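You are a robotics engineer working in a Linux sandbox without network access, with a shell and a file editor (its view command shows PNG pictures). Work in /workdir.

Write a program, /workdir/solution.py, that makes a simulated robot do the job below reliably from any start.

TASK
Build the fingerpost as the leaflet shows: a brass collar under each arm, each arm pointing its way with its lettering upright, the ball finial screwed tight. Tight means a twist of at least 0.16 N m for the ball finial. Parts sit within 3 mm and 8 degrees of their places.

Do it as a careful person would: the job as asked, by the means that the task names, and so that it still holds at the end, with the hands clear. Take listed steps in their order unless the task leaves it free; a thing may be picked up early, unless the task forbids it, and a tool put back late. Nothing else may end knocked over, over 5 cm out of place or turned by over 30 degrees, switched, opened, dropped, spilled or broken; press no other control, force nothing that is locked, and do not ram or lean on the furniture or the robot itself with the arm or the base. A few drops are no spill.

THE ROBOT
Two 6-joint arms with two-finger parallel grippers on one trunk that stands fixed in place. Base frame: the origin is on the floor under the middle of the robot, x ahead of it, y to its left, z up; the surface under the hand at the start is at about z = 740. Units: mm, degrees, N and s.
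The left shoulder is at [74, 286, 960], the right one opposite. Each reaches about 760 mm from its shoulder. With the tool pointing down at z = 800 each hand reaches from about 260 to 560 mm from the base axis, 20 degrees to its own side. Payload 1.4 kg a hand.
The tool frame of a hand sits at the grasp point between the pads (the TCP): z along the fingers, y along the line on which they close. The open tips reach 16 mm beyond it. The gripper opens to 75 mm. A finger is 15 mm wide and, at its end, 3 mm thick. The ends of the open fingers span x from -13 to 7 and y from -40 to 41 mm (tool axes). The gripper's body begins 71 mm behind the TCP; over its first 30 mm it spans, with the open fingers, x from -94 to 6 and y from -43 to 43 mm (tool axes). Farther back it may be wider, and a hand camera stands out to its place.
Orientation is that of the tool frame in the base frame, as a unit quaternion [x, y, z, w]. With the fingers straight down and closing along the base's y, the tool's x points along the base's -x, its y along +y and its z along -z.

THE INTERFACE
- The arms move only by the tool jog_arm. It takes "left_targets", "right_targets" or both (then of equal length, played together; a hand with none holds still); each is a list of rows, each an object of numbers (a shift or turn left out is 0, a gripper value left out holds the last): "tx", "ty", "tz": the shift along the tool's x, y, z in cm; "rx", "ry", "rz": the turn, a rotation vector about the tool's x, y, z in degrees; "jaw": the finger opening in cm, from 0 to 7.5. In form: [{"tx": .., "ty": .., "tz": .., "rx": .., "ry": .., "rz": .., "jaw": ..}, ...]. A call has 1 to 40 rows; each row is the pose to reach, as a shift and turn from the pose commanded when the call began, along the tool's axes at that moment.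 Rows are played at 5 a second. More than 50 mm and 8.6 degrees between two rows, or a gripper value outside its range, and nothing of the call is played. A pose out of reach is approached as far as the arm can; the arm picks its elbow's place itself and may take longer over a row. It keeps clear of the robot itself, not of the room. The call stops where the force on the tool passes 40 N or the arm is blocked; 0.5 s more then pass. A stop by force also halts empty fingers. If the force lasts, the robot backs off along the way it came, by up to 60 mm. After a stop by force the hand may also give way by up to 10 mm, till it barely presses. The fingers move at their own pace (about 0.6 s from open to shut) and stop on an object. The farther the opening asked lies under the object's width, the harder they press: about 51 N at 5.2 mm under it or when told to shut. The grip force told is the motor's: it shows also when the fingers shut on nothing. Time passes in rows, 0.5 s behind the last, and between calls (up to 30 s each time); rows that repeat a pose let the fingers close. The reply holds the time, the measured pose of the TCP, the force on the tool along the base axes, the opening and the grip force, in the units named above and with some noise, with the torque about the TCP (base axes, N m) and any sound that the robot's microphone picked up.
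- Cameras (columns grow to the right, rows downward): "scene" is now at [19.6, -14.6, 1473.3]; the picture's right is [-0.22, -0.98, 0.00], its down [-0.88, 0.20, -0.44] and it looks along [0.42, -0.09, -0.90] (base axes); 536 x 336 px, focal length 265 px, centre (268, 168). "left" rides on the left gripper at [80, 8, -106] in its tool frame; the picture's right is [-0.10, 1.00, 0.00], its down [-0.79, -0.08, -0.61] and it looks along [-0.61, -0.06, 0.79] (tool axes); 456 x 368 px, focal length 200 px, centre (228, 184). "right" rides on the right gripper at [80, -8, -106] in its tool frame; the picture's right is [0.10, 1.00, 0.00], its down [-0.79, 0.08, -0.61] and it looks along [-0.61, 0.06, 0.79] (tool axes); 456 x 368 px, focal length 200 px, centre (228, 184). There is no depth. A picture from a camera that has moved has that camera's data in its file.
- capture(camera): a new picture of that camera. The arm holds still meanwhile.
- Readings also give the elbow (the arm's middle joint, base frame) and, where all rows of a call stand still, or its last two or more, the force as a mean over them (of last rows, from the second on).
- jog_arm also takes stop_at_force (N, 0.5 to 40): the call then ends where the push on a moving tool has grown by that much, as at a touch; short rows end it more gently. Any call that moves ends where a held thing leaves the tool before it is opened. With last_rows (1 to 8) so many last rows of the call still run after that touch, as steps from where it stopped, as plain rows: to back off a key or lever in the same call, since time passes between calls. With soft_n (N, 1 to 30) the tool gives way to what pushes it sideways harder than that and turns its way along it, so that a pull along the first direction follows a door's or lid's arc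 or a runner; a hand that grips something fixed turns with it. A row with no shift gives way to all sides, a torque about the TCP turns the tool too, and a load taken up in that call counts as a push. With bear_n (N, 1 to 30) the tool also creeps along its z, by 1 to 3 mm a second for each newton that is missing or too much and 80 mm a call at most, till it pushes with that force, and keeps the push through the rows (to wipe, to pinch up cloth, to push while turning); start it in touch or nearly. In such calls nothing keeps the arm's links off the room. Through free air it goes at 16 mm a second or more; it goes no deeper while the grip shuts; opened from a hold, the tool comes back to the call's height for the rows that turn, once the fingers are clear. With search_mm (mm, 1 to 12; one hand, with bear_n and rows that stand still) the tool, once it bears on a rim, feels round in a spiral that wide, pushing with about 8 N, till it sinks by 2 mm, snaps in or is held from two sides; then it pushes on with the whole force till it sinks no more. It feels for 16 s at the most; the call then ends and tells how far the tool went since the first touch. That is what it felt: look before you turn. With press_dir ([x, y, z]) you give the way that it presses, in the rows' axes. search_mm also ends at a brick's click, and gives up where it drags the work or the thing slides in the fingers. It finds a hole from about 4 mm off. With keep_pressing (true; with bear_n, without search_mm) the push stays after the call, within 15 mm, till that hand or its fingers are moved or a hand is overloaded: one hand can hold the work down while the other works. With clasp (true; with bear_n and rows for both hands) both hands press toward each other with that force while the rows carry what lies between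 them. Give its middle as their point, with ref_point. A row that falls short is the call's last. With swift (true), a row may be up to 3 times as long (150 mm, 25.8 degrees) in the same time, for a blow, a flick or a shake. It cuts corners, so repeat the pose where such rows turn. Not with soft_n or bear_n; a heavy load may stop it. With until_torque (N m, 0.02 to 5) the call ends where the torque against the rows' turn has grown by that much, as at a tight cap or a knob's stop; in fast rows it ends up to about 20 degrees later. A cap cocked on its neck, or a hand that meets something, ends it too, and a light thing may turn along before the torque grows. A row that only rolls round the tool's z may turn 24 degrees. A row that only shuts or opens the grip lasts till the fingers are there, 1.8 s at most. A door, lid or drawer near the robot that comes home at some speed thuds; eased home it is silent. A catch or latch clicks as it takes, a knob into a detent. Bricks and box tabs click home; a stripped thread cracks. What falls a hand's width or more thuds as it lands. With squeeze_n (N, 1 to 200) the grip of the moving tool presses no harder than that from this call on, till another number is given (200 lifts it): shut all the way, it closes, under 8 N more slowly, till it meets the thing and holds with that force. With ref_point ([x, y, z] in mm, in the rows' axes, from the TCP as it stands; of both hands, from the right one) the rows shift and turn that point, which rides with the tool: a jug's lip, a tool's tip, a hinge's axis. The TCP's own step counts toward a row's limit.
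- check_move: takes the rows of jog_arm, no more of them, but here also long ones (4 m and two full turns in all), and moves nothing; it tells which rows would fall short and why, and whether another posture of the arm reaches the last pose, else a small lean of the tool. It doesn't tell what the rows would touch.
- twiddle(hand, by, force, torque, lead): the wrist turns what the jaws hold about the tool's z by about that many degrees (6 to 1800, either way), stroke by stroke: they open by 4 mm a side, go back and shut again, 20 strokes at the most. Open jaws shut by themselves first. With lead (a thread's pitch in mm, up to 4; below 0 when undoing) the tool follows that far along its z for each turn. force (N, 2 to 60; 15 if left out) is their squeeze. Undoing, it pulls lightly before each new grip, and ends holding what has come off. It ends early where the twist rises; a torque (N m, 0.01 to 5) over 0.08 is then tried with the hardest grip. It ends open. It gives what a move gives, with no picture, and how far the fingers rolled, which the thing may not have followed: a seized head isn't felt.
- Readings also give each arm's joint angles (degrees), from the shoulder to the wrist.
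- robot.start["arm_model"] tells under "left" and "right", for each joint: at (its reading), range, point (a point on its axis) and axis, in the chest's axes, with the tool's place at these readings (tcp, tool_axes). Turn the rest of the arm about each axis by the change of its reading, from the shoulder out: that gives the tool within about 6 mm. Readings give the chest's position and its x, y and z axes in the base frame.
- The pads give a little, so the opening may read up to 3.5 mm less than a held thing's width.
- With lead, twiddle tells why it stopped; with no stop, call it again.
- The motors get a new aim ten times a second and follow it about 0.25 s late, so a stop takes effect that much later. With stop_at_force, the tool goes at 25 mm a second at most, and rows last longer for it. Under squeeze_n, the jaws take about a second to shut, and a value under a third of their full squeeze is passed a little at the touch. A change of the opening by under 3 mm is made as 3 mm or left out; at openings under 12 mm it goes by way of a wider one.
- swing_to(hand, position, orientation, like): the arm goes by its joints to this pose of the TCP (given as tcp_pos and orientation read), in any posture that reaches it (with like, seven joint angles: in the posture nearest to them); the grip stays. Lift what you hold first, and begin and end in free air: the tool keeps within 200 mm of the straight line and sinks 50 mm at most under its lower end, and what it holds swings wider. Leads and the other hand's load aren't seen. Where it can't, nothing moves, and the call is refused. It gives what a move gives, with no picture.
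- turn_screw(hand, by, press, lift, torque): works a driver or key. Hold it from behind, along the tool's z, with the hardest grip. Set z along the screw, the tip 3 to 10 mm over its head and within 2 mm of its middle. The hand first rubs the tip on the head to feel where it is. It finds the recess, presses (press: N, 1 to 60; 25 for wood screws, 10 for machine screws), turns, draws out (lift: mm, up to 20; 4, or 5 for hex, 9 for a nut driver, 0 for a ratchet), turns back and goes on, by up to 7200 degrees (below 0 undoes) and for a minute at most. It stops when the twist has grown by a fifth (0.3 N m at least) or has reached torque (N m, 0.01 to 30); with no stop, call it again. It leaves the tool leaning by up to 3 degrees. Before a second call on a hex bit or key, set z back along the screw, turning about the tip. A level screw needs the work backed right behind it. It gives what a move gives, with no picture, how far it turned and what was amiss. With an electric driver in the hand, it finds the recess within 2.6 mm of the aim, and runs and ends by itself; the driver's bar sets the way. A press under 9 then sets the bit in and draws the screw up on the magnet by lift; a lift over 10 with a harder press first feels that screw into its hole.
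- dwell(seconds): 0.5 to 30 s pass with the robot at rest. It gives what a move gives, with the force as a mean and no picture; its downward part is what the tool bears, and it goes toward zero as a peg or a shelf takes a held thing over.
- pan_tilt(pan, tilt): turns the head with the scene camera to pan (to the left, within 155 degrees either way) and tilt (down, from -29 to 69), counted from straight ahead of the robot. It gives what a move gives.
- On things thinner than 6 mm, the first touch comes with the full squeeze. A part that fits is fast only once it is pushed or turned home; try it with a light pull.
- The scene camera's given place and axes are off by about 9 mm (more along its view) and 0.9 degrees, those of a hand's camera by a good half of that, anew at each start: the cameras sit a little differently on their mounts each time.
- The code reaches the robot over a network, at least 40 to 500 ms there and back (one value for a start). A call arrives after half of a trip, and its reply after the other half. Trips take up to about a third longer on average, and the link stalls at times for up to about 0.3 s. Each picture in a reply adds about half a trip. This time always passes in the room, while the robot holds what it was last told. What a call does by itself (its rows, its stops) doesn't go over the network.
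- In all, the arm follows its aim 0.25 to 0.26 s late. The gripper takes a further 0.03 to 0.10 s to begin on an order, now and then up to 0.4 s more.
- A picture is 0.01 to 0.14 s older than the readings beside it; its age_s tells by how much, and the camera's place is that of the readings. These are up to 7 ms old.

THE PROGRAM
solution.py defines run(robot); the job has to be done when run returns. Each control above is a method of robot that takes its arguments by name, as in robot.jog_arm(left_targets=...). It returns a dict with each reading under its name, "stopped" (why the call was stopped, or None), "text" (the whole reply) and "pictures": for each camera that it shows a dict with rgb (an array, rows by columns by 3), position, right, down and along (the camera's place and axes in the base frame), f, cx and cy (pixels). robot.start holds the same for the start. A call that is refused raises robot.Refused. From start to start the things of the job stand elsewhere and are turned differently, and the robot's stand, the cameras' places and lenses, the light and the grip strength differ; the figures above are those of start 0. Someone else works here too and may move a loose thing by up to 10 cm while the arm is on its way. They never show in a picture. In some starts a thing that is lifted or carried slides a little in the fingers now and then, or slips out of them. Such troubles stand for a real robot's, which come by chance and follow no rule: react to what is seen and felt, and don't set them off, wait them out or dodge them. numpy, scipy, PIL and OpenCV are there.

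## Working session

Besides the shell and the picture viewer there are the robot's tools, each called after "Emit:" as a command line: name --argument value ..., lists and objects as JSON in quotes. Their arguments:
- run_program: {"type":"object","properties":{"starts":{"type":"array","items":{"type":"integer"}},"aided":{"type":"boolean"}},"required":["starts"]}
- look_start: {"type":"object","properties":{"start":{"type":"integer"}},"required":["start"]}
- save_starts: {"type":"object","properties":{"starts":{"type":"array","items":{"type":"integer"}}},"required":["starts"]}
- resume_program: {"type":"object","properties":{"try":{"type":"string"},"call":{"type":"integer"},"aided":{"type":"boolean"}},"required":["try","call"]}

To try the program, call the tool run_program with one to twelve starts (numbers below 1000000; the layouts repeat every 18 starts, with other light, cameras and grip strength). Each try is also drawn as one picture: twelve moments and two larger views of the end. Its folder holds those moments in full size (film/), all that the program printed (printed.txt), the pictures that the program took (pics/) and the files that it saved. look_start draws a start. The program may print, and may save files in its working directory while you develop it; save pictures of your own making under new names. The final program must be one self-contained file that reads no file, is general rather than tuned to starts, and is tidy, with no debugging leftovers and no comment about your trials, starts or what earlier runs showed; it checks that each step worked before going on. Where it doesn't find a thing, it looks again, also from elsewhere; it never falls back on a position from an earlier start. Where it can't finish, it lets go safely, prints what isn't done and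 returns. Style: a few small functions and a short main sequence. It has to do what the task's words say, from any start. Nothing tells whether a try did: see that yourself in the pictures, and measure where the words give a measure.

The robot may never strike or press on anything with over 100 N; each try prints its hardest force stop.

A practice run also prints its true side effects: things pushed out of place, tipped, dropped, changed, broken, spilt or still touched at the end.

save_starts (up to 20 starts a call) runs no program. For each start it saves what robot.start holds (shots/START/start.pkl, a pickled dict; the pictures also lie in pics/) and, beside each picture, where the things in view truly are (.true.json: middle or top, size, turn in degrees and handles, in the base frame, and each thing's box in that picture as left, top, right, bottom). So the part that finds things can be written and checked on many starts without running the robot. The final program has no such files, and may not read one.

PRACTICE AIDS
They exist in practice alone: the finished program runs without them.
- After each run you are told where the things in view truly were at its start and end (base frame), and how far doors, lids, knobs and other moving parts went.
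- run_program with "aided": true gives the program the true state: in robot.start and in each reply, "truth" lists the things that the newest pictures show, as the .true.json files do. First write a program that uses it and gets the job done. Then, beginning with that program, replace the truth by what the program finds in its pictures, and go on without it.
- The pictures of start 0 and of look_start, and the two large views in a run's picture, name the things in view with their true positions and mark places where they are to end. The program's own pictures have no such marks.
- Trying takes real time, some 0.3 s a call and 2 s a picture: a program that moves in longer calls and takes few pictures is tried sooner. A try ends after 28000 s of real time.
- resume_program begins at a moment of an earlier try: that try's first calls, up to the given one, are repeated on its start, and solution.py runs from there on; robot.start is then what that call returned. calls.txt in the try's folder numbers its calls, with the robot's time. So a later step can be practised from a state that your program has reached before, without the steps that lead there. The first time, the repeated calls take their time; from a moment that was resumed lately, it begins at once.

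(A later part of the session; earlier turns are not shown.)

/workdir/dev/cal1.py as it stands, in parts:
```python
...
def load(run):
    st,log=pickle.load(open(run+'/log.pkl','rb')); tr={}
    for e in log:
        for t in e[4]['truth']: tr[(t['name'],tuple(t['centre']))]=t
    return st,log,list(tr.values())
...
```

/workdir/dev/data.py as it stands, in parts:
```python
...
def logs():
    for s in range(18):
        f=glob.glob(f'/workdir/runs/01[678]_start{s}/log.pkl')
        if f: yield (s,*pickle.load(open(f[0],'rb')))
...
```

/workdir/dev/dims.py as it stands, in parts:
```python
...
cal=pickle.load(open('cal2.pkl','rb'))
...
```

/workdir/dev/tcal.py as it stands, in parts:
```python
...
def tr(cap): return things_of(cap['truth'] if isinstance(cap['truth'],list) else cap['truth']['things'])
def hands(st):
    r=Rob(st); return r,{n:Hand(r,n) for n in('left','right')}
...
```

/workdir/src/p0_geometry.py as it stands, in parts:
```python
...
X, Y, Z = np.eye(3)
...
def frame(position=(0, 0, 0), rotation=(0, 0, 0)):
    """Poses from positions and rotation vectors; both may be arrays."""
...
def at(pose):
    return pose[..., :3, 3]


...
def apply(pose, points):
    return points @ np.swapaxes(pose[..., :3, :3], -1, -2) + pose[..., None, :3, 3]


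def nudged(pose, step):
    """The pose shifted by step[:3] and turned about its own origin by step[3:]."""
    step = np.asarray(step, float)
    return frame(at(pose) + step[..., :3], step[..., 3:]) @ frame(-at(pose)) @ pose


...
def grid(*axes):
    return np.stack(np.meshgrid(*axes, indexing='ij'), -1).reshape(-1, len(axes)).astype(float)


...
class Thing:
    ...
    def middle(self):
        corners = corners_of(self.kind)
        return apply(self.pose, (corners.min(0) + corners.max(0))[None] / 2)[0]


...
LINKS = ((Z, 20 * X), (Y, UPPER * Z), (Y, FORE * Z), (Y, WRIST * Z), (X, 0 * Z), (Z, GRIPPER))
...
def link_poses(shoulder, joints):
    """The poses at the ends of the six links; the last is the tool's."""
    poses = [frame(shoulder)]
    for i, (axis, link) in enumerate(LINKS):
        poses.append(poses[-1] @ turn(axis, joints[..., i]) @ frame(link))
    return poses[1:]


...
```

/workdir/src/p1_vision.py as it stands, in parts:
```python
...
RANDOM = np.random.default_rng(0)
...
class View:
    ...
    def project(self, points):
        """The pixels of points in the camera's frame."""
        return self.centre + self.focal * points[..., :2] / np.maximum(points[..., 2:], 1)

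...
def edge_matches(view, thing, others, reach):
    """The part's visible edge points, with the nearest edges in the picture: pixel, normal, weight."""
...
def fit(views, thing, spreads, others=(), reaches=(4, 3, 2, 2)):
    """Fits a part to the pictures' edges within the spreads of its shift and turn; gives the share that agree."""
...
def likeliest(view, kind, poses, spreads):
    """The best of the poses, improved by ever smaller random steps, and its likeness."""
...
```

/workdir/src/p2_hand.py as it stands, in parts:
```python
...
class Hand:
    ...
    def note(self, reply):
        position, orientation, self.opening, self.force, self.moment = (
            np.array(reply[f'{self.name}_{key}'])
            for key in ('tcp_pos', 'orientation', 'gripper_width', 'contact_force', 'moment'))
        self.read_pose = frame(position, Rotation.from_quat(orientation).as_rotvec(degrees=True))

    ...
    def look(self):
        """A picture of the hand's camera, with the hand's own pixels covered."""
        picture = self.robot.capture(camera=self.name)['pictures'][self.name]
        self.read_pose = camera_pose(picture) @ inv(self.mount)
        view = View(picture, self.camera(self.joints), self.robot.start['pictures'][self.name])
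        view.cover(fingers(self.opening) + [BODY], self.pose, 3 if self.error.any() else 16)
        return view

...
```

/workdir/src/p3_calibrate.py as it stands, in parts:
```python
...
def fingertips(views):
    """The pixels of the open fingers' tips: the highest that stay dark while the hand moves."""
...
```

View /workdir/dev/m0.png

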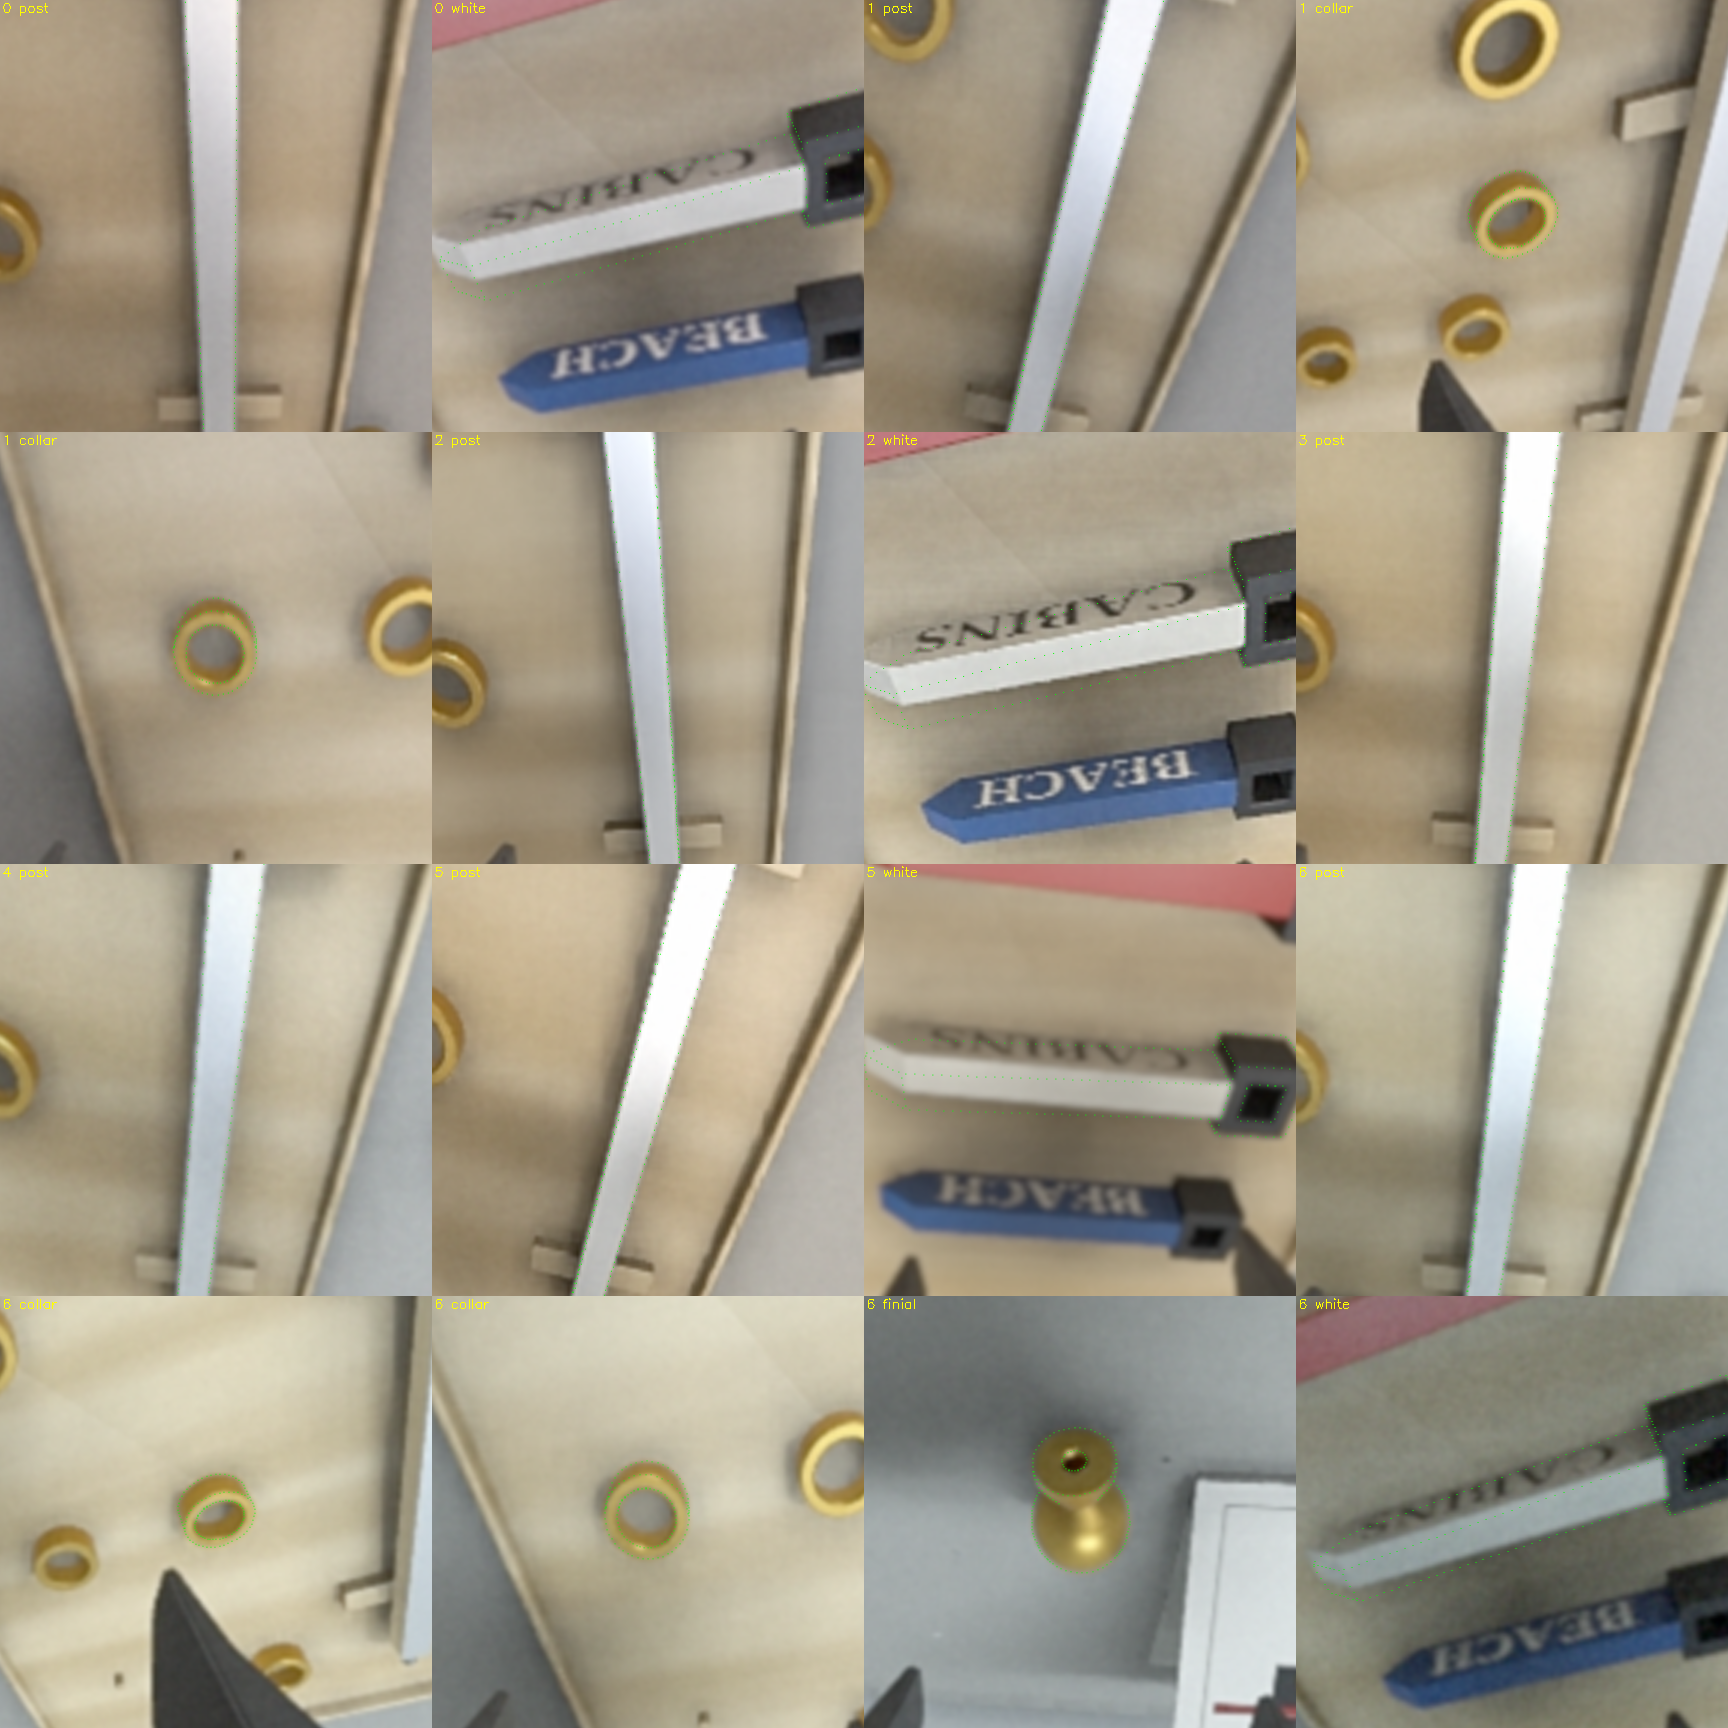

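```bash
cd /workdir/dev; export OMP_NUM_THREADS=1; cat > obs.py <<'E'
from dims import *
O={}
for s,st,log in logs():
    r,H=hands(st)
    for c,tag,rd,cap in log:
        if not tag or (s==16 and c=='right'): continue
        h=H[c]; h.error=cal[s,c][0].copy(); h.note(rd); r.cap=cap; v=h.look(); T=tr(cap); o=O.setdefault((s,c),dict(mount=h.mount,sh=h.shoulder,views=[],cal=[],x=h.error.copy()))
        if tag[0]=='cal': o['cal'].append(v)
        M=[]
        for u in T:
            if u.kind not in('foot','collar','blue','red','yellow','green'): continue
            pc=apply(inv(v.pose),u.middle[None]); px=v.project(pc)[0]
            if pc[0,2]<40 or norm(pc)>380 or not(20<px[0]<436 and 10<px[1]<150): continue
            sc,p=likeliest(v,u.kind,nudged(u.pose,RANDOM.normal(0,1,(300,6))*[5,5,1,0,0,1]),np.array([2,2,.5,0,0,.7])); t=Thing(u.kind,p)
            sh=fit([v],t,[4,4,3,2,2,2],reaches=(3,2,2))
            if sh>.8 and sc>.35: M.append((u.pose,edge_matches(v,t,(),2)))
        if M: o['views'].append((tag[0],h.joints,M))
    for c in('left','right'):
        if (s,c) in O: O[s,c]['tips']=fingertips(O[s,c].pop('cal'))
pickle.dump(O,open('obs.pkl','wb'))
E
time python obs.py
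cat > t.py <<'E'
from truth import *
from p1_vision import *
O=pickle.load(open('obs.pkl','rb'))
def torques(q):
    L=link_poses(np.zeros(3),q); P=[np.eye(4)]+L
    com=[(1.2,(at(L[0])+at(L[1]))/2,2),(1.0,(at(L[1])+at(L[2]))/2,3),(.45,(at(L[2])+at(L[3]))/2,4),(.4,at(L[3]),5),(.7,apply(L[5],np.array([[-30,0,-90.]]))[0],6)]
    return np.array([sum((P[j][:3,:3]@LINKS[j][0])@np.cross((c-at(P[j]))/1000,[0,0,-9.81*m]) for m,c,n in com if j<n) for j in range(6)])
proj=lambda p:np.array([227.5,183.5])+200.4*p[...,:2]/p[...,2:]
Q0=np.array([0,30,80,55,0,0])
names='off'.split()*6+'sh'.split()*3+['ct']*3+['cr']*3+['comp']*4+['scale']*6+['base']*3+['len']*3+['k','f']+['back']*2
def cam(o,q,x,tq):
    qq=q+x[:6]+np.r_[0,x[15:19],0]*(tq-[0,9,5,.4,0,0])+x[19:25]*np.radians(q-Q0)+np.r_[0,0,0,x[33:35],0]*np.tanh(tq/.1)
    L=link_poses(np.zeros(3),qq); T=L[-1].copy(); T[:3,3]+=sum(x[28+i]*L[1+i][:3,2] for i in range(3))
    return frame(o['sh']+x[6:9],x[25:28])@T
S=[]
for key,o in O.items():
    x0=np.r_[o['x'],np.zeros(20)]; V=[]
    for tag,q,M in o['views']:
        tq=torques(q); P=np.vstack([apply(p,m[0]) for p,m in M]); px,n,w=[np.concatenate([m[i] for _,m in M]) for i in(1,2,3)]
        def mis(x):
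            u=proj(apply(inv(cam(o,q,x,tq)@o['mount']@frame(x[9:12],x[12:15])),P)); c=u-[227.5,183.5]
            return ((u+c*(x[31]*.01*(c*c).sum(1,keepdims=True)/200**2+x[32]*.01)-px)*n).sum(1)
        r=mis(x0); J=np.array([mis(x0+e*.01)-r for e in np.eye(35)]).T*100
        V.append((tag,J,r-J@x0,w*12/(len(w)+40)))
    tip=lambda x:(proj(apply(inv(o['mount']@frame(x[9:12],x[12:15])),grid([6.5],(-39,39),[15])))-o['tips']).ravel()
    r=tip(x0); J=np.array([tip(x0+e*.01)-r for e in np.eye(35)]).T*100; V.append(('cal',J,r-J@x0,np.full(4,2.)))
    S.append((key,V))
pickle.dump((names,S),open('lin.pkl','wb'))
E
time python t.py; cat > lin.py <<'E'
import pickle,numpy as np
np.set_printoptions(precision=2,suppress=True,linewidth=200)
names,S=pickle.load(open('lin.pkl','rb')); names=np.array(names)
base=np.r_[1,1,1,2.5,1.5,2.5,6,6,6,4,4,4,.4,.4,.4,np.full(20,1e-4)]
wide=np.r_[base[:15],.3,.6,2,2,[2]*6,[.7]*3,[3]*3,3,1,.5,.5]
def solve(V,mu,sg,only=None):
    J,r,w=[np.concatenate([v[i] for v in V if only is None or v[0]==only]) for i in(1,2,3)]; x=mu.copy()
    for sc in(30,8,3,2,2):
        ww=w/(1+((r+J@x)/sc)**2); A=(J.T*ww)@J+np.diag(1/sg**2); x=np.linalg.solve(A,-(J.T*ww)@r+mu/sg**2)
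    return x,np.diag(np.linalg.inv(A))
def rms(V,x,tags): return [np.sqrt(np.sum(v[3]*(v[2]+v[1]@x)**2)/v[3].sum()) for v in V if v[0] in tags and len(v[2])>4]
for use in([],['comp'],['scale'],['base'],['len'],['k','f'],['back'],['comp','base'],['comp','base','k','f'],['comp','scale','base','len','k','f','back']):
    on=np.isin(names,use); on[:15]=True; sg=np.where(on,wide,1e-4); mu=np.zeros(35)
    for it in range(12):
        R=[solve(V,mu,sg) for _,V in S]; X=np.array([r[0] for r in R]); mu=X.mean(0)*on; sg=np.where(on,np.sqrt(X.var(0)+np.mean([r[1] for r in R],0)),1e-4)
    a=sum([rms(V,x,('cal','look','near')) for (_,V),x in zip(S,X)],[]); b=sum([rms(V,solve(V,mu,sg,'cal')[0],('look','near')) for _,V in S],[])
    print(use,'all-fit',np.percentile(a,[50,90]),'predict',np.percentile(b,[50,90,99])); print('  mu',mu[on],'\n  sg',sg[on])
E
python lin.py
```

```text
[] all-fit [0.86 1.4 ] predict [2.23 4.84 8.61]
  mu [-0.02  0.48  0.02  0.13 -0.25 -0.08  3.31 -0.68  3.78  0.45 -1.22 -0.31 -0.19 -0.03 -0.23] 
  sg [0.34 0.14 0.2  1.67 1.16 2.49 7.41 3.24 1.35 3.23 3.19 5.33 0.34 0.26 0.3 ]
['comp'] all-fit [0.76 1.22] predict [1.94 4.48 8.12]
  mu [-0.01 -1.17  0.95  0.1  -0.21 -0.08  3.4  -0.74 -2.31  0.01 -1.    0.73 -0.02  0.08 -0.08  0.12 -0.06  0.45  0.12] 
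  sg [0.34 0.09 0.19 1.66 1.15 2.47 7.44 3.18 1.1  3.35 3.09 5.19 0.33 0.29 0.2  0.01 0.03 0.24 0.52]
['scale'] all-fit [0.76 1.2 ] predict [1.89 4.29 7.73]
  mu [-0.05 -1.14  1.02  0.03 -0.2  -0.05  3.86 -0.38 -1.77  0.15 -0.89  0.8   0.    0.04 -0.14  0.01  0.44 -0.35 -0.58 -0.11  0.03] 
  sg [0.32 0.09 0.21 1.71 1.15 2.45 7.65 3.22 1.2  3.33 3.13 5.23 0.28 0.31 0.24 0.14 0.11 0.05 0.12 0.2  0.24]
['base'] all-fit [0.78 1.21] predict [1.98 4.11 7.27]
  mu [ 0.    1.41 -0.21 -0.13 -0.22 -0.17 -0.61 -0.95  1.71  0.31 -0.98  0.05 -0.11 -0.03 -0.11  0.05 -1.09  0.  ] 
  sg [0.24 0.16 0.29 1.63 1.17 2.51 7.49 3.09 1.44 3.23 3.23 5.26 0.32 0.23 0.24 0.11 0.18 0.24]
['len'] all-fit [0.77 1.21] predict [2.01 4.09 7.55]
  mu [-0.03  0.14  0.26 -0.46 -0.18 -0.02  3.75 -0.48 -0.74  0.04 -0.82  0.65  0.04  0.09 -0.15 -1.39 -2.01 -3.93] 
  sg [0.35 0.17 0.2  1.72 1.16 2.46 7.36 3.11 1.22 3.35 3.13 5.21 0.31 0.3  0.3  0.76 0.57 1.1 ]
['k', 'f'] all-fit [0.87 1.39] predict [2.18 4.75 8.65]
  mu [-0.02  0.49  0.02  0.12 -0.26 -0.08  3.31 -0.71  3.89  0.43 -1.31 -0.07 -0.22 -0.02 -0.24 -0.22 -0.04] 
  sg [0.34 0.14 0.2  1.66 1.16 2.49 7.41 3.22 1.32 3.23 3.18 5.3  0.34 0.26 0.3  0.28 0.37]
['back'] all-fit [0.85 1.34] predict [2.37 5.   8.08]
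  mu [-0.03  0.49  0.01 -0.01 -0.26 -0.01  3.22 -0.73  3.77  0.41 -1.1  -0.36 -0.15  0.01 -0.28  0.13 -0.07] 
  sg [0.35 0.14 0.18 1.68 1.17 2.47 7.4  3.24 1.37 3.23 3.17 5.38 0.34 0.26 0.31 0.16 0.1 ]
['comp', 'base'] all-fit [0.73 1.16] predict [1.84 3.78 7.23]
  mu [-0.01  0.28  0.36 -0.1  -0.21 -0.14 -0.32 -0.8  -1.57  0.   -0.85  0.82  0.04  0.06 -0.02  0.07 -0.03  0.47 -0.11  0.02 -0.93 -0.01] 
  sg [0.25 0.09 0.19 1.66 1.16 2.48 7.55 2.99 0.94 3.31 3.15 5.2  0.31 0.27 0.19 0.01 0.02 0.19 0.37 0.09 0.11 0.25]
['comp', 'base', 'k', 'f'] all-fit [0.73 1.16] predict [1.84 3.83 7.27]
  mu [-0.01  0.29  0.37 -0.12 -0.21 -0.14 -0.29 -0.82 -1.49  0.   -0.91  0.98  0.02  0.06 -0.03  0.07 -0.03  0.45 -0.14  0.02 -0.93 -0.01 -0.16 -0.04] 
  sg [0.25 0.09 0.19 1.66 1.16 2.48 7.55 2.98 0.94 3.3  3.15 5.18 0.31 0.26 0.19 0.01 0.02 0.18 0.38 0.09 0.11 0.25 0.21 0.25]
['comp', 'scale', 'base', 'len', 'k', 'f', 'back'] all-fit [0.69 1.1 ] predict [1.68 3.8  7.34]
  mu [-0.03  0.24  0.47 -0.38 -0.23 -0.22  1.2  -0.53  1.42 -0.03 -0.69  1.32  0.12  0.06  0.02 -0.    0.07  0.61 -2.31  0.1   0.67  0.27  0.19 -0.99 -0.06  0.01 -0.79 -0.02 -2.3  -0.68 -0.09 -0.13  0.04
  0.08 -0.03] 
  sg [0.25 0.11 0.19 1.7  1.17 2.47 7.6  3.03 0.91 3.32 3.14 5.19 0.27 0.3  0.19 0.01 0.04 0.26 0.58 0.1  0.11 0.06 0.11 0.23 0.21 0.08 0.1  0.25 0.47 0.71 0.87 0.19 0.24 0.11 0.11]
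real	2m4.073s
user	1m56.836s
sys	0m6.808s

real	0m7.198s
user	0m6.859s
sys	0m0.208s
```

```bash
cd /workdir; cat src/p0_geometry.py
```

```text
"""Builds the fingerpost of the leaflet: post, five collars and arms in turn, ball finial.

The head camera finds the parts; the hand cameras measure them by fitting solid models to their
edges. Poses are 4x4 matrices in millimetres, angles are in degrees.
"""
import cv2
import numpy as np
from numpy.linalg import inv, norm
from scipy.optimize import least_squares
from scipy.spatial import ConvexHull
from scipy.spatial.transform import Rotation

TABLE = 740.0
# The leaflet's arms from the bottom up, with their ways from the foot's brass plate.
ARMS = {'blue': 90, 'yellow': -90, 'green': 0, 'red': 90, 'white': -90}
BOSS, POST_TOP, STUD, TIER = 44, 234, 10, 38
X, Y, Z = np.eye(3)


class Trouble(Exception):
    """A step did not work."""


# ---------------------------------------------------------------- poses

def frame(position=(0, 0, 0), rotation=(0, 0, 0)):
    """Poses from positions and rotation vectors; both may be arrays."""
    position, rotation = np.broadcast_arrays(np.asarray(position, float), np.radians(rotation))
    pose = np.zeros(position.shape[:-1] + (4, 4))
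    matrices = Rotation.from_rotvec(rotation.reshape(-1, 3).copy()).as_matrix()
    pose[..., :3, :3] = matrices.reshape(position.shape + (3,))
    pose[..., :3, 3], pose[..., 3, 3] = position, 1
    return pose


def turn(axis, angle):
    return frame(rotation=np.multiply.outer(angle, axis))


def at(pose):
    return pose[..., :3, 3]


def rotation_of(pose):
    vectors = Rotation.from_matrix(pose[..., :3, :3].reshape(-1, 3, 3)).as_rotvec(degrees=True)
    return vectors.reshape(pose.shape[:-2] + (3,))


def yaw_of(vector):
    return np.degrees(np.arctan2(vector[..., 1], vector[..., 0]))


def apply(pose, points):
    return points @ np.swapaxes(pose[..., :3, :3], -1, -2) + pose[..., None, :3, 3]


def nudged(pose, step):
    """The pose shifted by step[:3] and turned about its own origin by step[3:]."""
    step = np.asarray(step, float)
    return frame(at(pose) + step[..., :3], step[..., 3:]) @ frame(-at(pose)) @ pose


def step_to(start, end):
    return np.concatenate([at(end) - at(start), rotation_of(end @ inv(start))], -1)


def raised(pose, height):
    return frame(np.multiply.outer(height, Z)) @ pose


def products(*factors):
    """Every product of one pose from each factor."""
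    poses = np.eye(4)[None]
    for factor in factors:
        poses = (poses[:, None] @ np.reshape(factor, (-1, 4, 4))).reshape(-1, 4, 4)
    return poses


def grid(*axes):
    return np.stack(np.meshgrid(*axes, indexing='ij'), -1).reshape(-1, len(axes)).astype(float)


DOWN = turn(Y, 180)


# ---------------------------------------------------------------- shapes

class Solid:
    """A convex piece: corners, face planes, and edges with the normals of their two faces."""

    def __init__(self, paint, points):
        hull = ConvexHull(points)
        self.paint, self.corners = paint, hull.points[hull.vertices]
        self.planes = np.unique(hull.equations.round(5), axis=0)
        normals = hull.equations[:, :3]
        self.edges = np.array([[*hull.points[np.delete(face, k)], normals[i], normals[j]]
                               for i, face in enumerate(hull.simplices)
                               for k, j in enumerate(hull.neighbors[i])
                               if i < j and normals[i] @ normals[j] < 0.9999])


def box(paint, xs, ys, zs):
    return Solid(paint, grid(xs, ys, zs))


def square(paint, side, zs):
    return box(paint, (-side / 2, side / 2), (-side / 2, side / 2), zs)


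def lathe(paint, profile):
    points = np.array([(1.005 * radius, 0, z) for radius, z in profile])
    return Solid(paint, apply(turn(Z, np.arange(0, 360, 15)), points).reshape(-1, 3))


def sign_arm(colour):
    blade = np.vstack([grid((12, 116), (-6, 6), (-13, 13)), grid([130], (-6, 6), [0])])
    return [Solid(colour, blade), square('dark', 24, (-13, 13)),
            square('hole', 12.6, (13, 13.1)), square('hole', 12.6, (-13.1, -13))]


def fingers(opening):
    """The two fingers in the tool frame, each as its tip and its root."""
    sections = [grid(xs, (opening / 2, opening / 2 + thick), [z]) for xs, thick, z in
                (((-3, 6.5), 3, 15.5), ((-25, 9), 5.5, -15), ((-60, 14), 20, -66))]
    return [Solid('dark', np.vstack(sections[i:i + 2]) * (1, side, 1))
            for i in (0, 1) for side in (1, -1)]


# Origins: under the foot (x to its brass plate), on top of the post's square part, and in the
# middle of a collar, of an arm's hub (x along the blade) and of the finial's ball.
SHAPES = {
    'foot': [square('dark', 120, (0, 13.3)), box('brass', (33.7, 53.6), (-28, 28), (13.3, 16)),
             square('dark', 38, (13.3, BOSS)), square('hole', 13, (BOSS, BOSS + 0.1))],
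    'post': [square('steel', 12, (-220, 0)), lathe('steel', [(3, 0), (3, STUD)])],
    'collar': [lathe('brass', [(12.8, -5.8), (12.8, 5.8)]), lathe('hole', [(9, 5.8), (9, 5.9)]),
               lathe('hole', [(9, -5.9), (9, -5.8)])],
    'finial': [lathe('brass', [(16 * np.sin(a), 16 * np.cos(a)) for a in np.linspace(0, np.pi, 13)]),
               lathe('brass', [(12, -26), (12, -23), (7, -14)]), lathe('hole', [(3.5, -26.1), (3.5, -26)])],
    'tray': [box('wood', (-160, 160), (-115, 115), (0, 4))]
    + [box('wood', (156 * s, 160 * s), (-115, 115), (4, 13)) for s in (1, -1)]
    + [box('wood', (-160, 160), (111 * s, 115 * s), (4, 13)) for s in (1, -1)],
    'rests': [box('wood', (x - 5, x + 5), (-20, 20), (4, 12)) for x in (-75, 75)],
    'leaflet': [Solid('white', np.vstack([grid((0, 193), (-210, 210), [0]), grid([135], (-210, 210), [265])]))],
    **{colour: sign_arm(colour) for colour in ARMS}}
BODY = box('dark', (-94, 14), (-45, 45), (-104, -62))


def corners_of(kind):
    return np.vstack([solid.corners for solid in SHAPES[kind]])


def twins(kind):
    """The turns that leave a part's shape as it is."""
    pitch = {'collar': 15, 'finial': 15, 'post': 90, 'foot': 90}.get(kind, 360)
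    return turn(Z, np.arange(0, 360, pitch))


class Thing:
    def __init__(self, kind, pose):
        self.kind, self.pose = kind, pose

    @property
    def middle(self):
        corners = corners_of(self.kind)
        return apply(self.pose, (corners.min(0) + corners.max(0))[None] / 2)[0]


def hand_spheres(opening):
    """Spheres (x, y, z, radius) that fill the hand, in the tool frame."""
    spheres = [(x, side * (opening / 2 + radius), z, radius) for side in (1, -1)
               for z, back, front, radius in ((14, -2, 5, 1.6), (7, -7, 5.5, 2), (0, -12, 6, 2.3), (-15, -22, 6, 3),
                                              (-30, -31, 5, 5.5), (-44, -38, 4, 8), (-58, -46, 4, 10))
               for x in np.linspace(back, front, 2 + int((front - back) / 13))]
    spheres += [(*p, 22) for p in grid((-72, -42, -12), (-22, 0, 22), [-86])]
    spheres += [(-44, 0, -128, 38), (-44, 0, -166, 40), (22, 0, -114, 11), (44, 0, -114, 11),
                (66, 0, -114, 11), (86, 8, -113, 16), (86, -8, -113, 16)]
    return np.array(spheres)


def part_spheres(kind, pose):
    """Points along a part's edges, as spheres without size."""
    edges = np.vstack([solid.edges for solid in SHAPES[kind]])
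    points = np.vstack([np.linspace(a, b, 2 + int(norm(b - a) / 10)) for a, b, _, _ in edges])
    points = points[np.unique(np.floor(points / 8), axis=0, return_index=True)[1]]
    return np.c_[apply(pose, points), np.zeros(len(points))]


def clearance(poses, spheres, things):
    """For each pose, the least gap between the spheres carried by it and the things, up to 60 mm."""
    points = apply(poses, spheres[:, :3])
    radii = np.broadcast_to(spheres[:, 3], points.shape[:-1])
    gaps = np.full(radii.shape, 60.0)
    for thing in things:
        local = apply(inv(thing.pose), points)
        for solid in SHAPES[thing.kind]:
            outside = np.maximum(solid.corners.min(0) - local, local - solid.corners.max(0))
            bound = norm(np.maximum(outside, 0), axis=-1) - radii
            near = bound < gaps
            depth = (local[near] @ solid.planes[:, :3].T + solid.planes[:, 3]).max(-1) - radii[near]
            gaps[near] = np.minimum(gaps[near], np.where(depth > 0, np.maximum(depth, bound[near]), depth))
    return gaps.min(-1)


def headroom(poses, spheres):
    """For each pose, how far the lowest of its spheres is above the table."""
    return (apply(poses, spheres[:, :3])[..., 2] - spheres[:, 3]).min(-1) - TABLE


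# ---------------------------------------------------------------- arm kinematics

UPPER, FORE, WRIST, GRIPPER = 264.0, 252.2, 74.0, np.array([44.2, 0, 166.3])
LINKS = ((Z, 20 * X), (Y, UPPER * Z), (Y, FORE * Z), (Y, WRIST * Z), (X, 0 * Z), (Z, GRIPPER))
LOWEST, HIGHEST = np.array([-100, -35, 21, -74, -88, -118]), np.array([100, 110, 158, 102, 88, 118])


def link_poses(shoulder, joints):
    """The poses at the ends of the six links; the last is the tool's."""
    poses = [frame(shoulder)]
    for i, (axis, link) in enumerate(LINKS):
        poses.append(poses[-1] @ turn(axis, joints[..., i]) @ frame(link))
    return poses[1:]


def joints_for(shoulder, pose):
    """The joint angles for tool poses, elbow up; the elbow's is negative beyond the reach."""
    wrist = at(pose @ frame(-GRIPPER)) - shoulder
    swing = yaw_of(wrist)
    rest = Rotation.from_matrix((turn(Z, -swing) @ pose)[..., :3, :3].reshape(-1, 3, 3))
    pitch, lean, roll = rest.as_euler('YXZ').T.reshape((3,) + swing.shape)
    out = norm(wrist[..., :2], axis=-1) - 20 - WRIST * np.sin(pitch)
    up = wrist[..., 2] - WRIST * np.cos(pitch)
    cosine = (out ** 2 + up ** 2 - UPPER ** 2 - FORE ** 2) / (2 * UPPER * FORE)
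    bend = np.arccos(np.clip(cosine, -1, 1))
    lift = np.arctan2(out, up) - np.arctan2(FORE * np.sin(bend), UPPER + FORE * np.cos(bend))
    return np.degrees(np.stack([np.radians(swing), lift, np.where(cosine > 1, 1 - cosine, bend),
                                pitch % (2 * np.pi) - lift - bend, lean, roll], -1))
```

```bash
cd /workdir; cat src/p1_vision.py
```

```text
from p0_geometry import *
import functools
# ---------------------------------------------------------------- seeing

# Coloured paints as log(red/green), log(green/blue); grey ones as weights of greyness and brightness.
HUES = {'brass': (0.22, 0.68), 'wood': (0.1, 0.21), 'blue': (-0.4, -0.48), 'yellow': (0.19, 0.9),
        'green': (-0.4, 0.26), 'red': (0.88, 0.08)}
GREYS = {'dark': (0, -1.6), 'white': (4.5, 1.2), 'steel': (4.5, 0.5)}
# The ways that a loose part can lie: its turn, and its origin's height above what it lies on.
LYING = {'collar': [((0, 0, 0), 6)], 'finial': [((0, 81, 0), 16), ((0, 0, 0), 26)], 'post': [((0, 90, 0), 6)],
         **{colour: [((0, 0, 0), 13), ((90, 0, 0), 12)] for colour in ARMS}}
RANDOM = np.random.default_rng(0)


def ramp(value, zero, one):
    return np.clip((value - zero) / (one - zero), 0, 1)


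def lookup(image, pixels):
    """The image's values at pixels, interpolated."""
    flat = np.float32(pixels).reshape(-1, 2)
    padded = np.resize(flat, (len(flat) // 1000 + 1, 1000, 2))
    values = cv2.remap(image, padded, None, cv2.INTER_LINEAR, borderMode=cv2.BORDER_CONSTANT)
    return values.reshape((-1,) + image.shape[2:])[:len(flat)].reshape(pixels.shape[:-1] + image.shape[2:])


def tints(rgb):
    logs = np.log(rgb + 0.05)
    return np.dstack([-np.diff(logs), logs.max(2)])


class View:
    """A picture with its camera's pose; `free` marks the pixels that may be used."""

    def __init__(self, picture, pose, first_picture):
        self.pose, self.focal = pose, picture['f']
        self.centre = np.array([picture['cx'], picture['cy']]) - 0.5
        self.rgb = cv2.GaussianBlur(np.float32(picture['rgb']) / 255, (0, 0), 0.6)
        self.tints = tints(self.rgb) - np.median(tints(np.float32(first_picture['rgb']) / 255), axis=(0, 1))
        self.free = np.pad(np.ones(np.subtract(self.rgb.shape[:2], 6), np.float32), 3)

    @functools.cache
    def shade(self, paint):
        """A map that is higher where the picture looks more like the paint."""
        if paint in GREYS:
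            greyness = -np.minimum(norm(self.tints[..., :2], axis=2), 0.22)
            return GREYS[paint][0] * greyness + GREYS[paint][1] * self.tints[..., 2]
        hue = (self.tints[..., 0] + 1j * self.tints[..., 1]) / complex(*HUES[paint])
        return np.float32(1.5 * np.clip(hue.real - 1.5 * abs(hue.imag), 0, 1.2))

    def project(self, points):
        """The pixels of points in the camera's frame."""
        return self.centre + self.focal * points[..., :2] / np.maximum(points[..., 2:], 1)

    def pixels(self, points):
        return self.project(apply(inv(self.pose), points))

    def cover(self, solids, pose, margin):
        for solid in solids:
            hull = cv2.convexHull(np.int32(self.pixels(apply(pose, solid.corners)).round()))
            cv2.fillConvexPoly(self.free, hull, 0)
            cv2.polylines(self.free, [hull], True, 0, 2 * margin)


class Wires:
    """Sample points on the edges of a part, with their directions, faces' normals and paints."""

    def __init__(self, kind):
        extent = np.sort(np.ptp(corners_of(kind), axis=0))
        self.width, self.grain = extent[1], max(3.5, extent[1] / 13)
        spacing = max(2, np.sqrt(extent[1] * extent[2]) / 22)
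        rows = [(a + (b - a) * share, (b - a) / norm(b - a), one, two, solid.paint)
                for solid in SHAPES[kind] for a, b, one, two in solid.edges if norm(b - a) > 0.5
                for share in np.linspace(0, 1, 2 * int(norm(b - a) / spacing) + 3)[1::2]]
        self.points, self.along, self.one, self.two, self.paints = map(np.array, zip(*rows))
        self.outward = (self.one + self.two) / norm(self.one + self.two, axis=1, keepdims=True)
        self.sharp = (self.one * self.two).sum(1) < 0.85

    def facing(self, eyes):
        """How many of each sample's two faces the eyes see: 1 on the outline."""
        return sum(np.int8(eyes @ normals.T > (self.points * normals).sum(1)) for normals in (self.one, self.two))


WIRES = {kind: Wires(kind) for kind in SHAPES}


def hidden(points, eye, things):
    """Which points the things hide from the eye."""
    covered = np.zeros(len(points), bool)
    for thing in things:
        local = apply(inv(thing.pose), np.vstack([eye, points]))
        for solid in SHAPES[thing.kind]:
            heights = local @ solid.planes[:, :3].T + solid.planes[:, 3] + 0.15
            slopes = heights[0] - heights[1:]
            crossings = -heights[1:] / np.where(abs(slopes) < 1e-9, 1e-9, slopes)
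            covered |= np.where(slopes < 0, crossings, 0).max(1) < np.where(slopes >= 0, crossings, 1).min(1)
    return covered


def edge_matches(view, thing, others, reach):
    """The part's visible edge points, with the nearest edges in the picture: pixel, normal, weight."""
    wires, seen = WIRES[thing.kind], inv(view.pose) @ thing.pose
    eye = at(inv(seen))
    faces = wires.facing(eye)
    chosen = np.flatnonzero((faces == 1) | (faces == 2) & wires.sharp)
    chosen = chosen[lookup(view.free, view.project(apply(seen, wires.points[chosen]))) > 0.99]
    chosen = chosen[~hidden(apply(thing.pose, wires.points[chosen]), at(view.pose), [thing, *others])]
    points = wires.points[chosen]
    along = np.where(wires.sharp[chosen, None], wires.along[chosen],
                     np.cross(wires.outward[chosen], (points - eye) / norm(eye)))
    pixels = view.project(apply(seen, points))
    along = view.project(apply(seen, points + 0.1 * along)) - pixels
    along /= norm(along, axis=1, keepdims=True) + 1e-12
    normals = along[:, ::-1] * (1, -1)
    offsets = np.arange(-reach - 1, reach + 1.1, 0.5)
    across = pixels[:, None] + normals[:, None] * offsets[:, None]
    profiles = sum(lookup(view.rgb, across + k * along[:, None]) for k in (-1, 0, 1)) / 3
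    slopes = norm(profiles[:, 2:] - profiles[:, :-2], axis=2)
    before, here, after = slopes[:, :-2], slopes[:, 1:-1], slopes[:, 2:]
    merit = np.sqrt(here) * np.exp(-(offsets[2:-2] / reach) ** 2) * (here > np.maximum(before, after))
    best = np.arange(len(points)), merit.argmax(1)
    bend = np.minimum(before[best] - 2 * here[best] + after[best], -1e-6)
    shifts = offsets[2:-2][best[1]] + np.clip((before[best] - after[best]) / bend / 4, -0.5, 0.5)
    return points, pixels + normals * shifts[:, None], normals, ramp(here[best], 0.012, 0.07) * (merit[best] > 0)


def edge_misfits(views, matches, pose):
    return np.concatenate([((view.pixels(apply(pose, points)) - pixels) * normals).sum(1)
                           for view, (points, pixels, normals, _) in zip(views, matches)])


def solve(misfits, worth, values, spreads, scales):
    """Gauss-Newton steps with a normal prior on the values; misfits beyond the scale count less and less."""
    prior = 1 / np.array(spreads, float) ** 2
    for scale in scales:
        now = misfits(values)
        slopes = np.array([misfits(values + unit / 100) - now for unit in np.eye(len(values))]) * 100
        weighted = slopes * worth / (1 + (now / scale) ** 2)
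        values = values - np.linalg.solve(weighted @ slopes.T + np.diag(prior), weighted @ now + prior * values)
    return values


def fit(views, thing, spreads, others=(), reaches=(4, 3, 2, 2)):
    """Fits a part to the pictures' edges within the spreads of its shift and turn; gives the share that agree."""
    start, step = thing.pose, np.zeros(6)
    for reach in reaches:
        matches = [edge_matches(view, thing, others, reach) for view in views]
        worth = np.concatenate([match[3] * 100 / (len(match[3]) + 40) for match in matches])
        step = solve(lambda step: edge_misfits(views, matches, nudged(start, step)),
                     worth, step, spreads, reach / np.array([2, 3, 4]))
        thing.pose = nudged(start, step)
    strong = np.concatenate([match[3] > 0.1 for match in matches])
    return np.sum(strong & (abs(edge_misfits(views, matches, thing.pose)) < 1)) / (len(strong) + 5)


def likeness(view, kind, poses, depth=3, detail=150):
    """For each pose, how well the part's outline parts its paints from their surroundings (up to 1)."""
    wires, seen, scores = WIRES[kind], inv(view.pose) @ poses, []
    outline = wires.facing(at(inv(seen))) == 1
    stride = 1 + int(outline[0].sum() / detail)
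    for paint in set(wires.paints) - {'hole'}:
        which, samples = (index[::stride] for index in np.nonzero(outline & (wires.paints == paint)))
        turns = seen[which, :3, :3]
        points = np.einsum('nij,nj->ni', turns, wires.points[samples]) + at(seen)[which]
        outward = np.einsum('nij,nj->ni', turns, depth * wires.outward[samples])
        inside, outside = view.project(points - outward), view.project(points + outward)
        free = lookup(view.free, inside) * lookup(view.free, outside)
        merit = np.tanh(1.5 * (lookup(view.shade(paint), inside) - lookup(view.shade(paint), outside))) * free
        ways = np.radians(yaw_of(outside - inside))
        total, east, north, count = (np.bincount(which, values, len(poses)) for values in
                                     (merit, merit * np.cos(ways), merit * np.sin(ways), 0.35 + 0.65 * free))
        scores.append((total - 0.6 * np.hypot(east, north)) / np.maximum(count, 1))
    return 0.7 * np.mean(scores, 0) + 0.3 * np.min(scores, 0)


def likeliest(view, kind, poses, spreads):
    """The best of the poses, improved by ever smaller random steps, and its likeness."""
    grain = WIRES[kind].grain
    for scale in (1, 0.6, 0.35, 0.2, 0):
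        scores = np.concatenate([likeness(view, kind, some, grain * (0.6 + 0.4 * scale), 200 - 160 * scale)
                                 for some in np.array_split(poses, 1 + len(poses) // 2000)])
        best = poses[np.argsort(-scores)[:12]]
        poses = nudged(best[:, None], RANDOM.normal(0, 1, (12, 40, 6)) * spreads * scale).reshape(-1, 4, 4)
    return scores.max(), best[0]


def search(view, kind, xs, ys, level):
    """The likeliest pose of a part lying at that level with its middle within these ranges."""
    wires, found = WIRES[kind], []
    xs, ys = np.arange(*xs, wires.grain), np.arange(*ys, wires.grain)
    pitch = min(30, 100 * wires.grain / np.ptp(corners_of(kind), axis=0).max() * 2)
    for rotation, height in LYING.get(kind, [((0, 0, 0), 0)]):
        lying = frame((0, 0, level + height), rotation)
        middle = Thing(kind, lying).middle
        pixels = view.pixels(grid(xs, ys, middle[2:])).reshape(len(xs), len(ys), 2)
        free, tint = lookup(view.free, pixels), lookup(view.shade(wires.paints[0]), pixels)
        inner, outer = (cv2.GaussianBlur(tint * free, (0, 0), size) / (cv2.GaussianBlur(free, (0, 0), size) + 1e-3)
                        for size in np.array([0.25, 1]) * wires.width / wires.grain)
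        places = grid(xs, ys, [0])[np.argsort(np.ravel((outer - inner) * free))[:300]]
        yaws = turn(Z, np.arange(0, 360, 360 if kind == 'collar' else pitch))
        poses = products(frame(places), yaws, frame(-middle * (1, 1, 0)), lying)
        found.append(likeliest(view, kind, poses, np.array([wires.grain, wires.grain, 0, 0, 0, pitch]) / 2))
    return max(found, key=lambda result: result[0])
```

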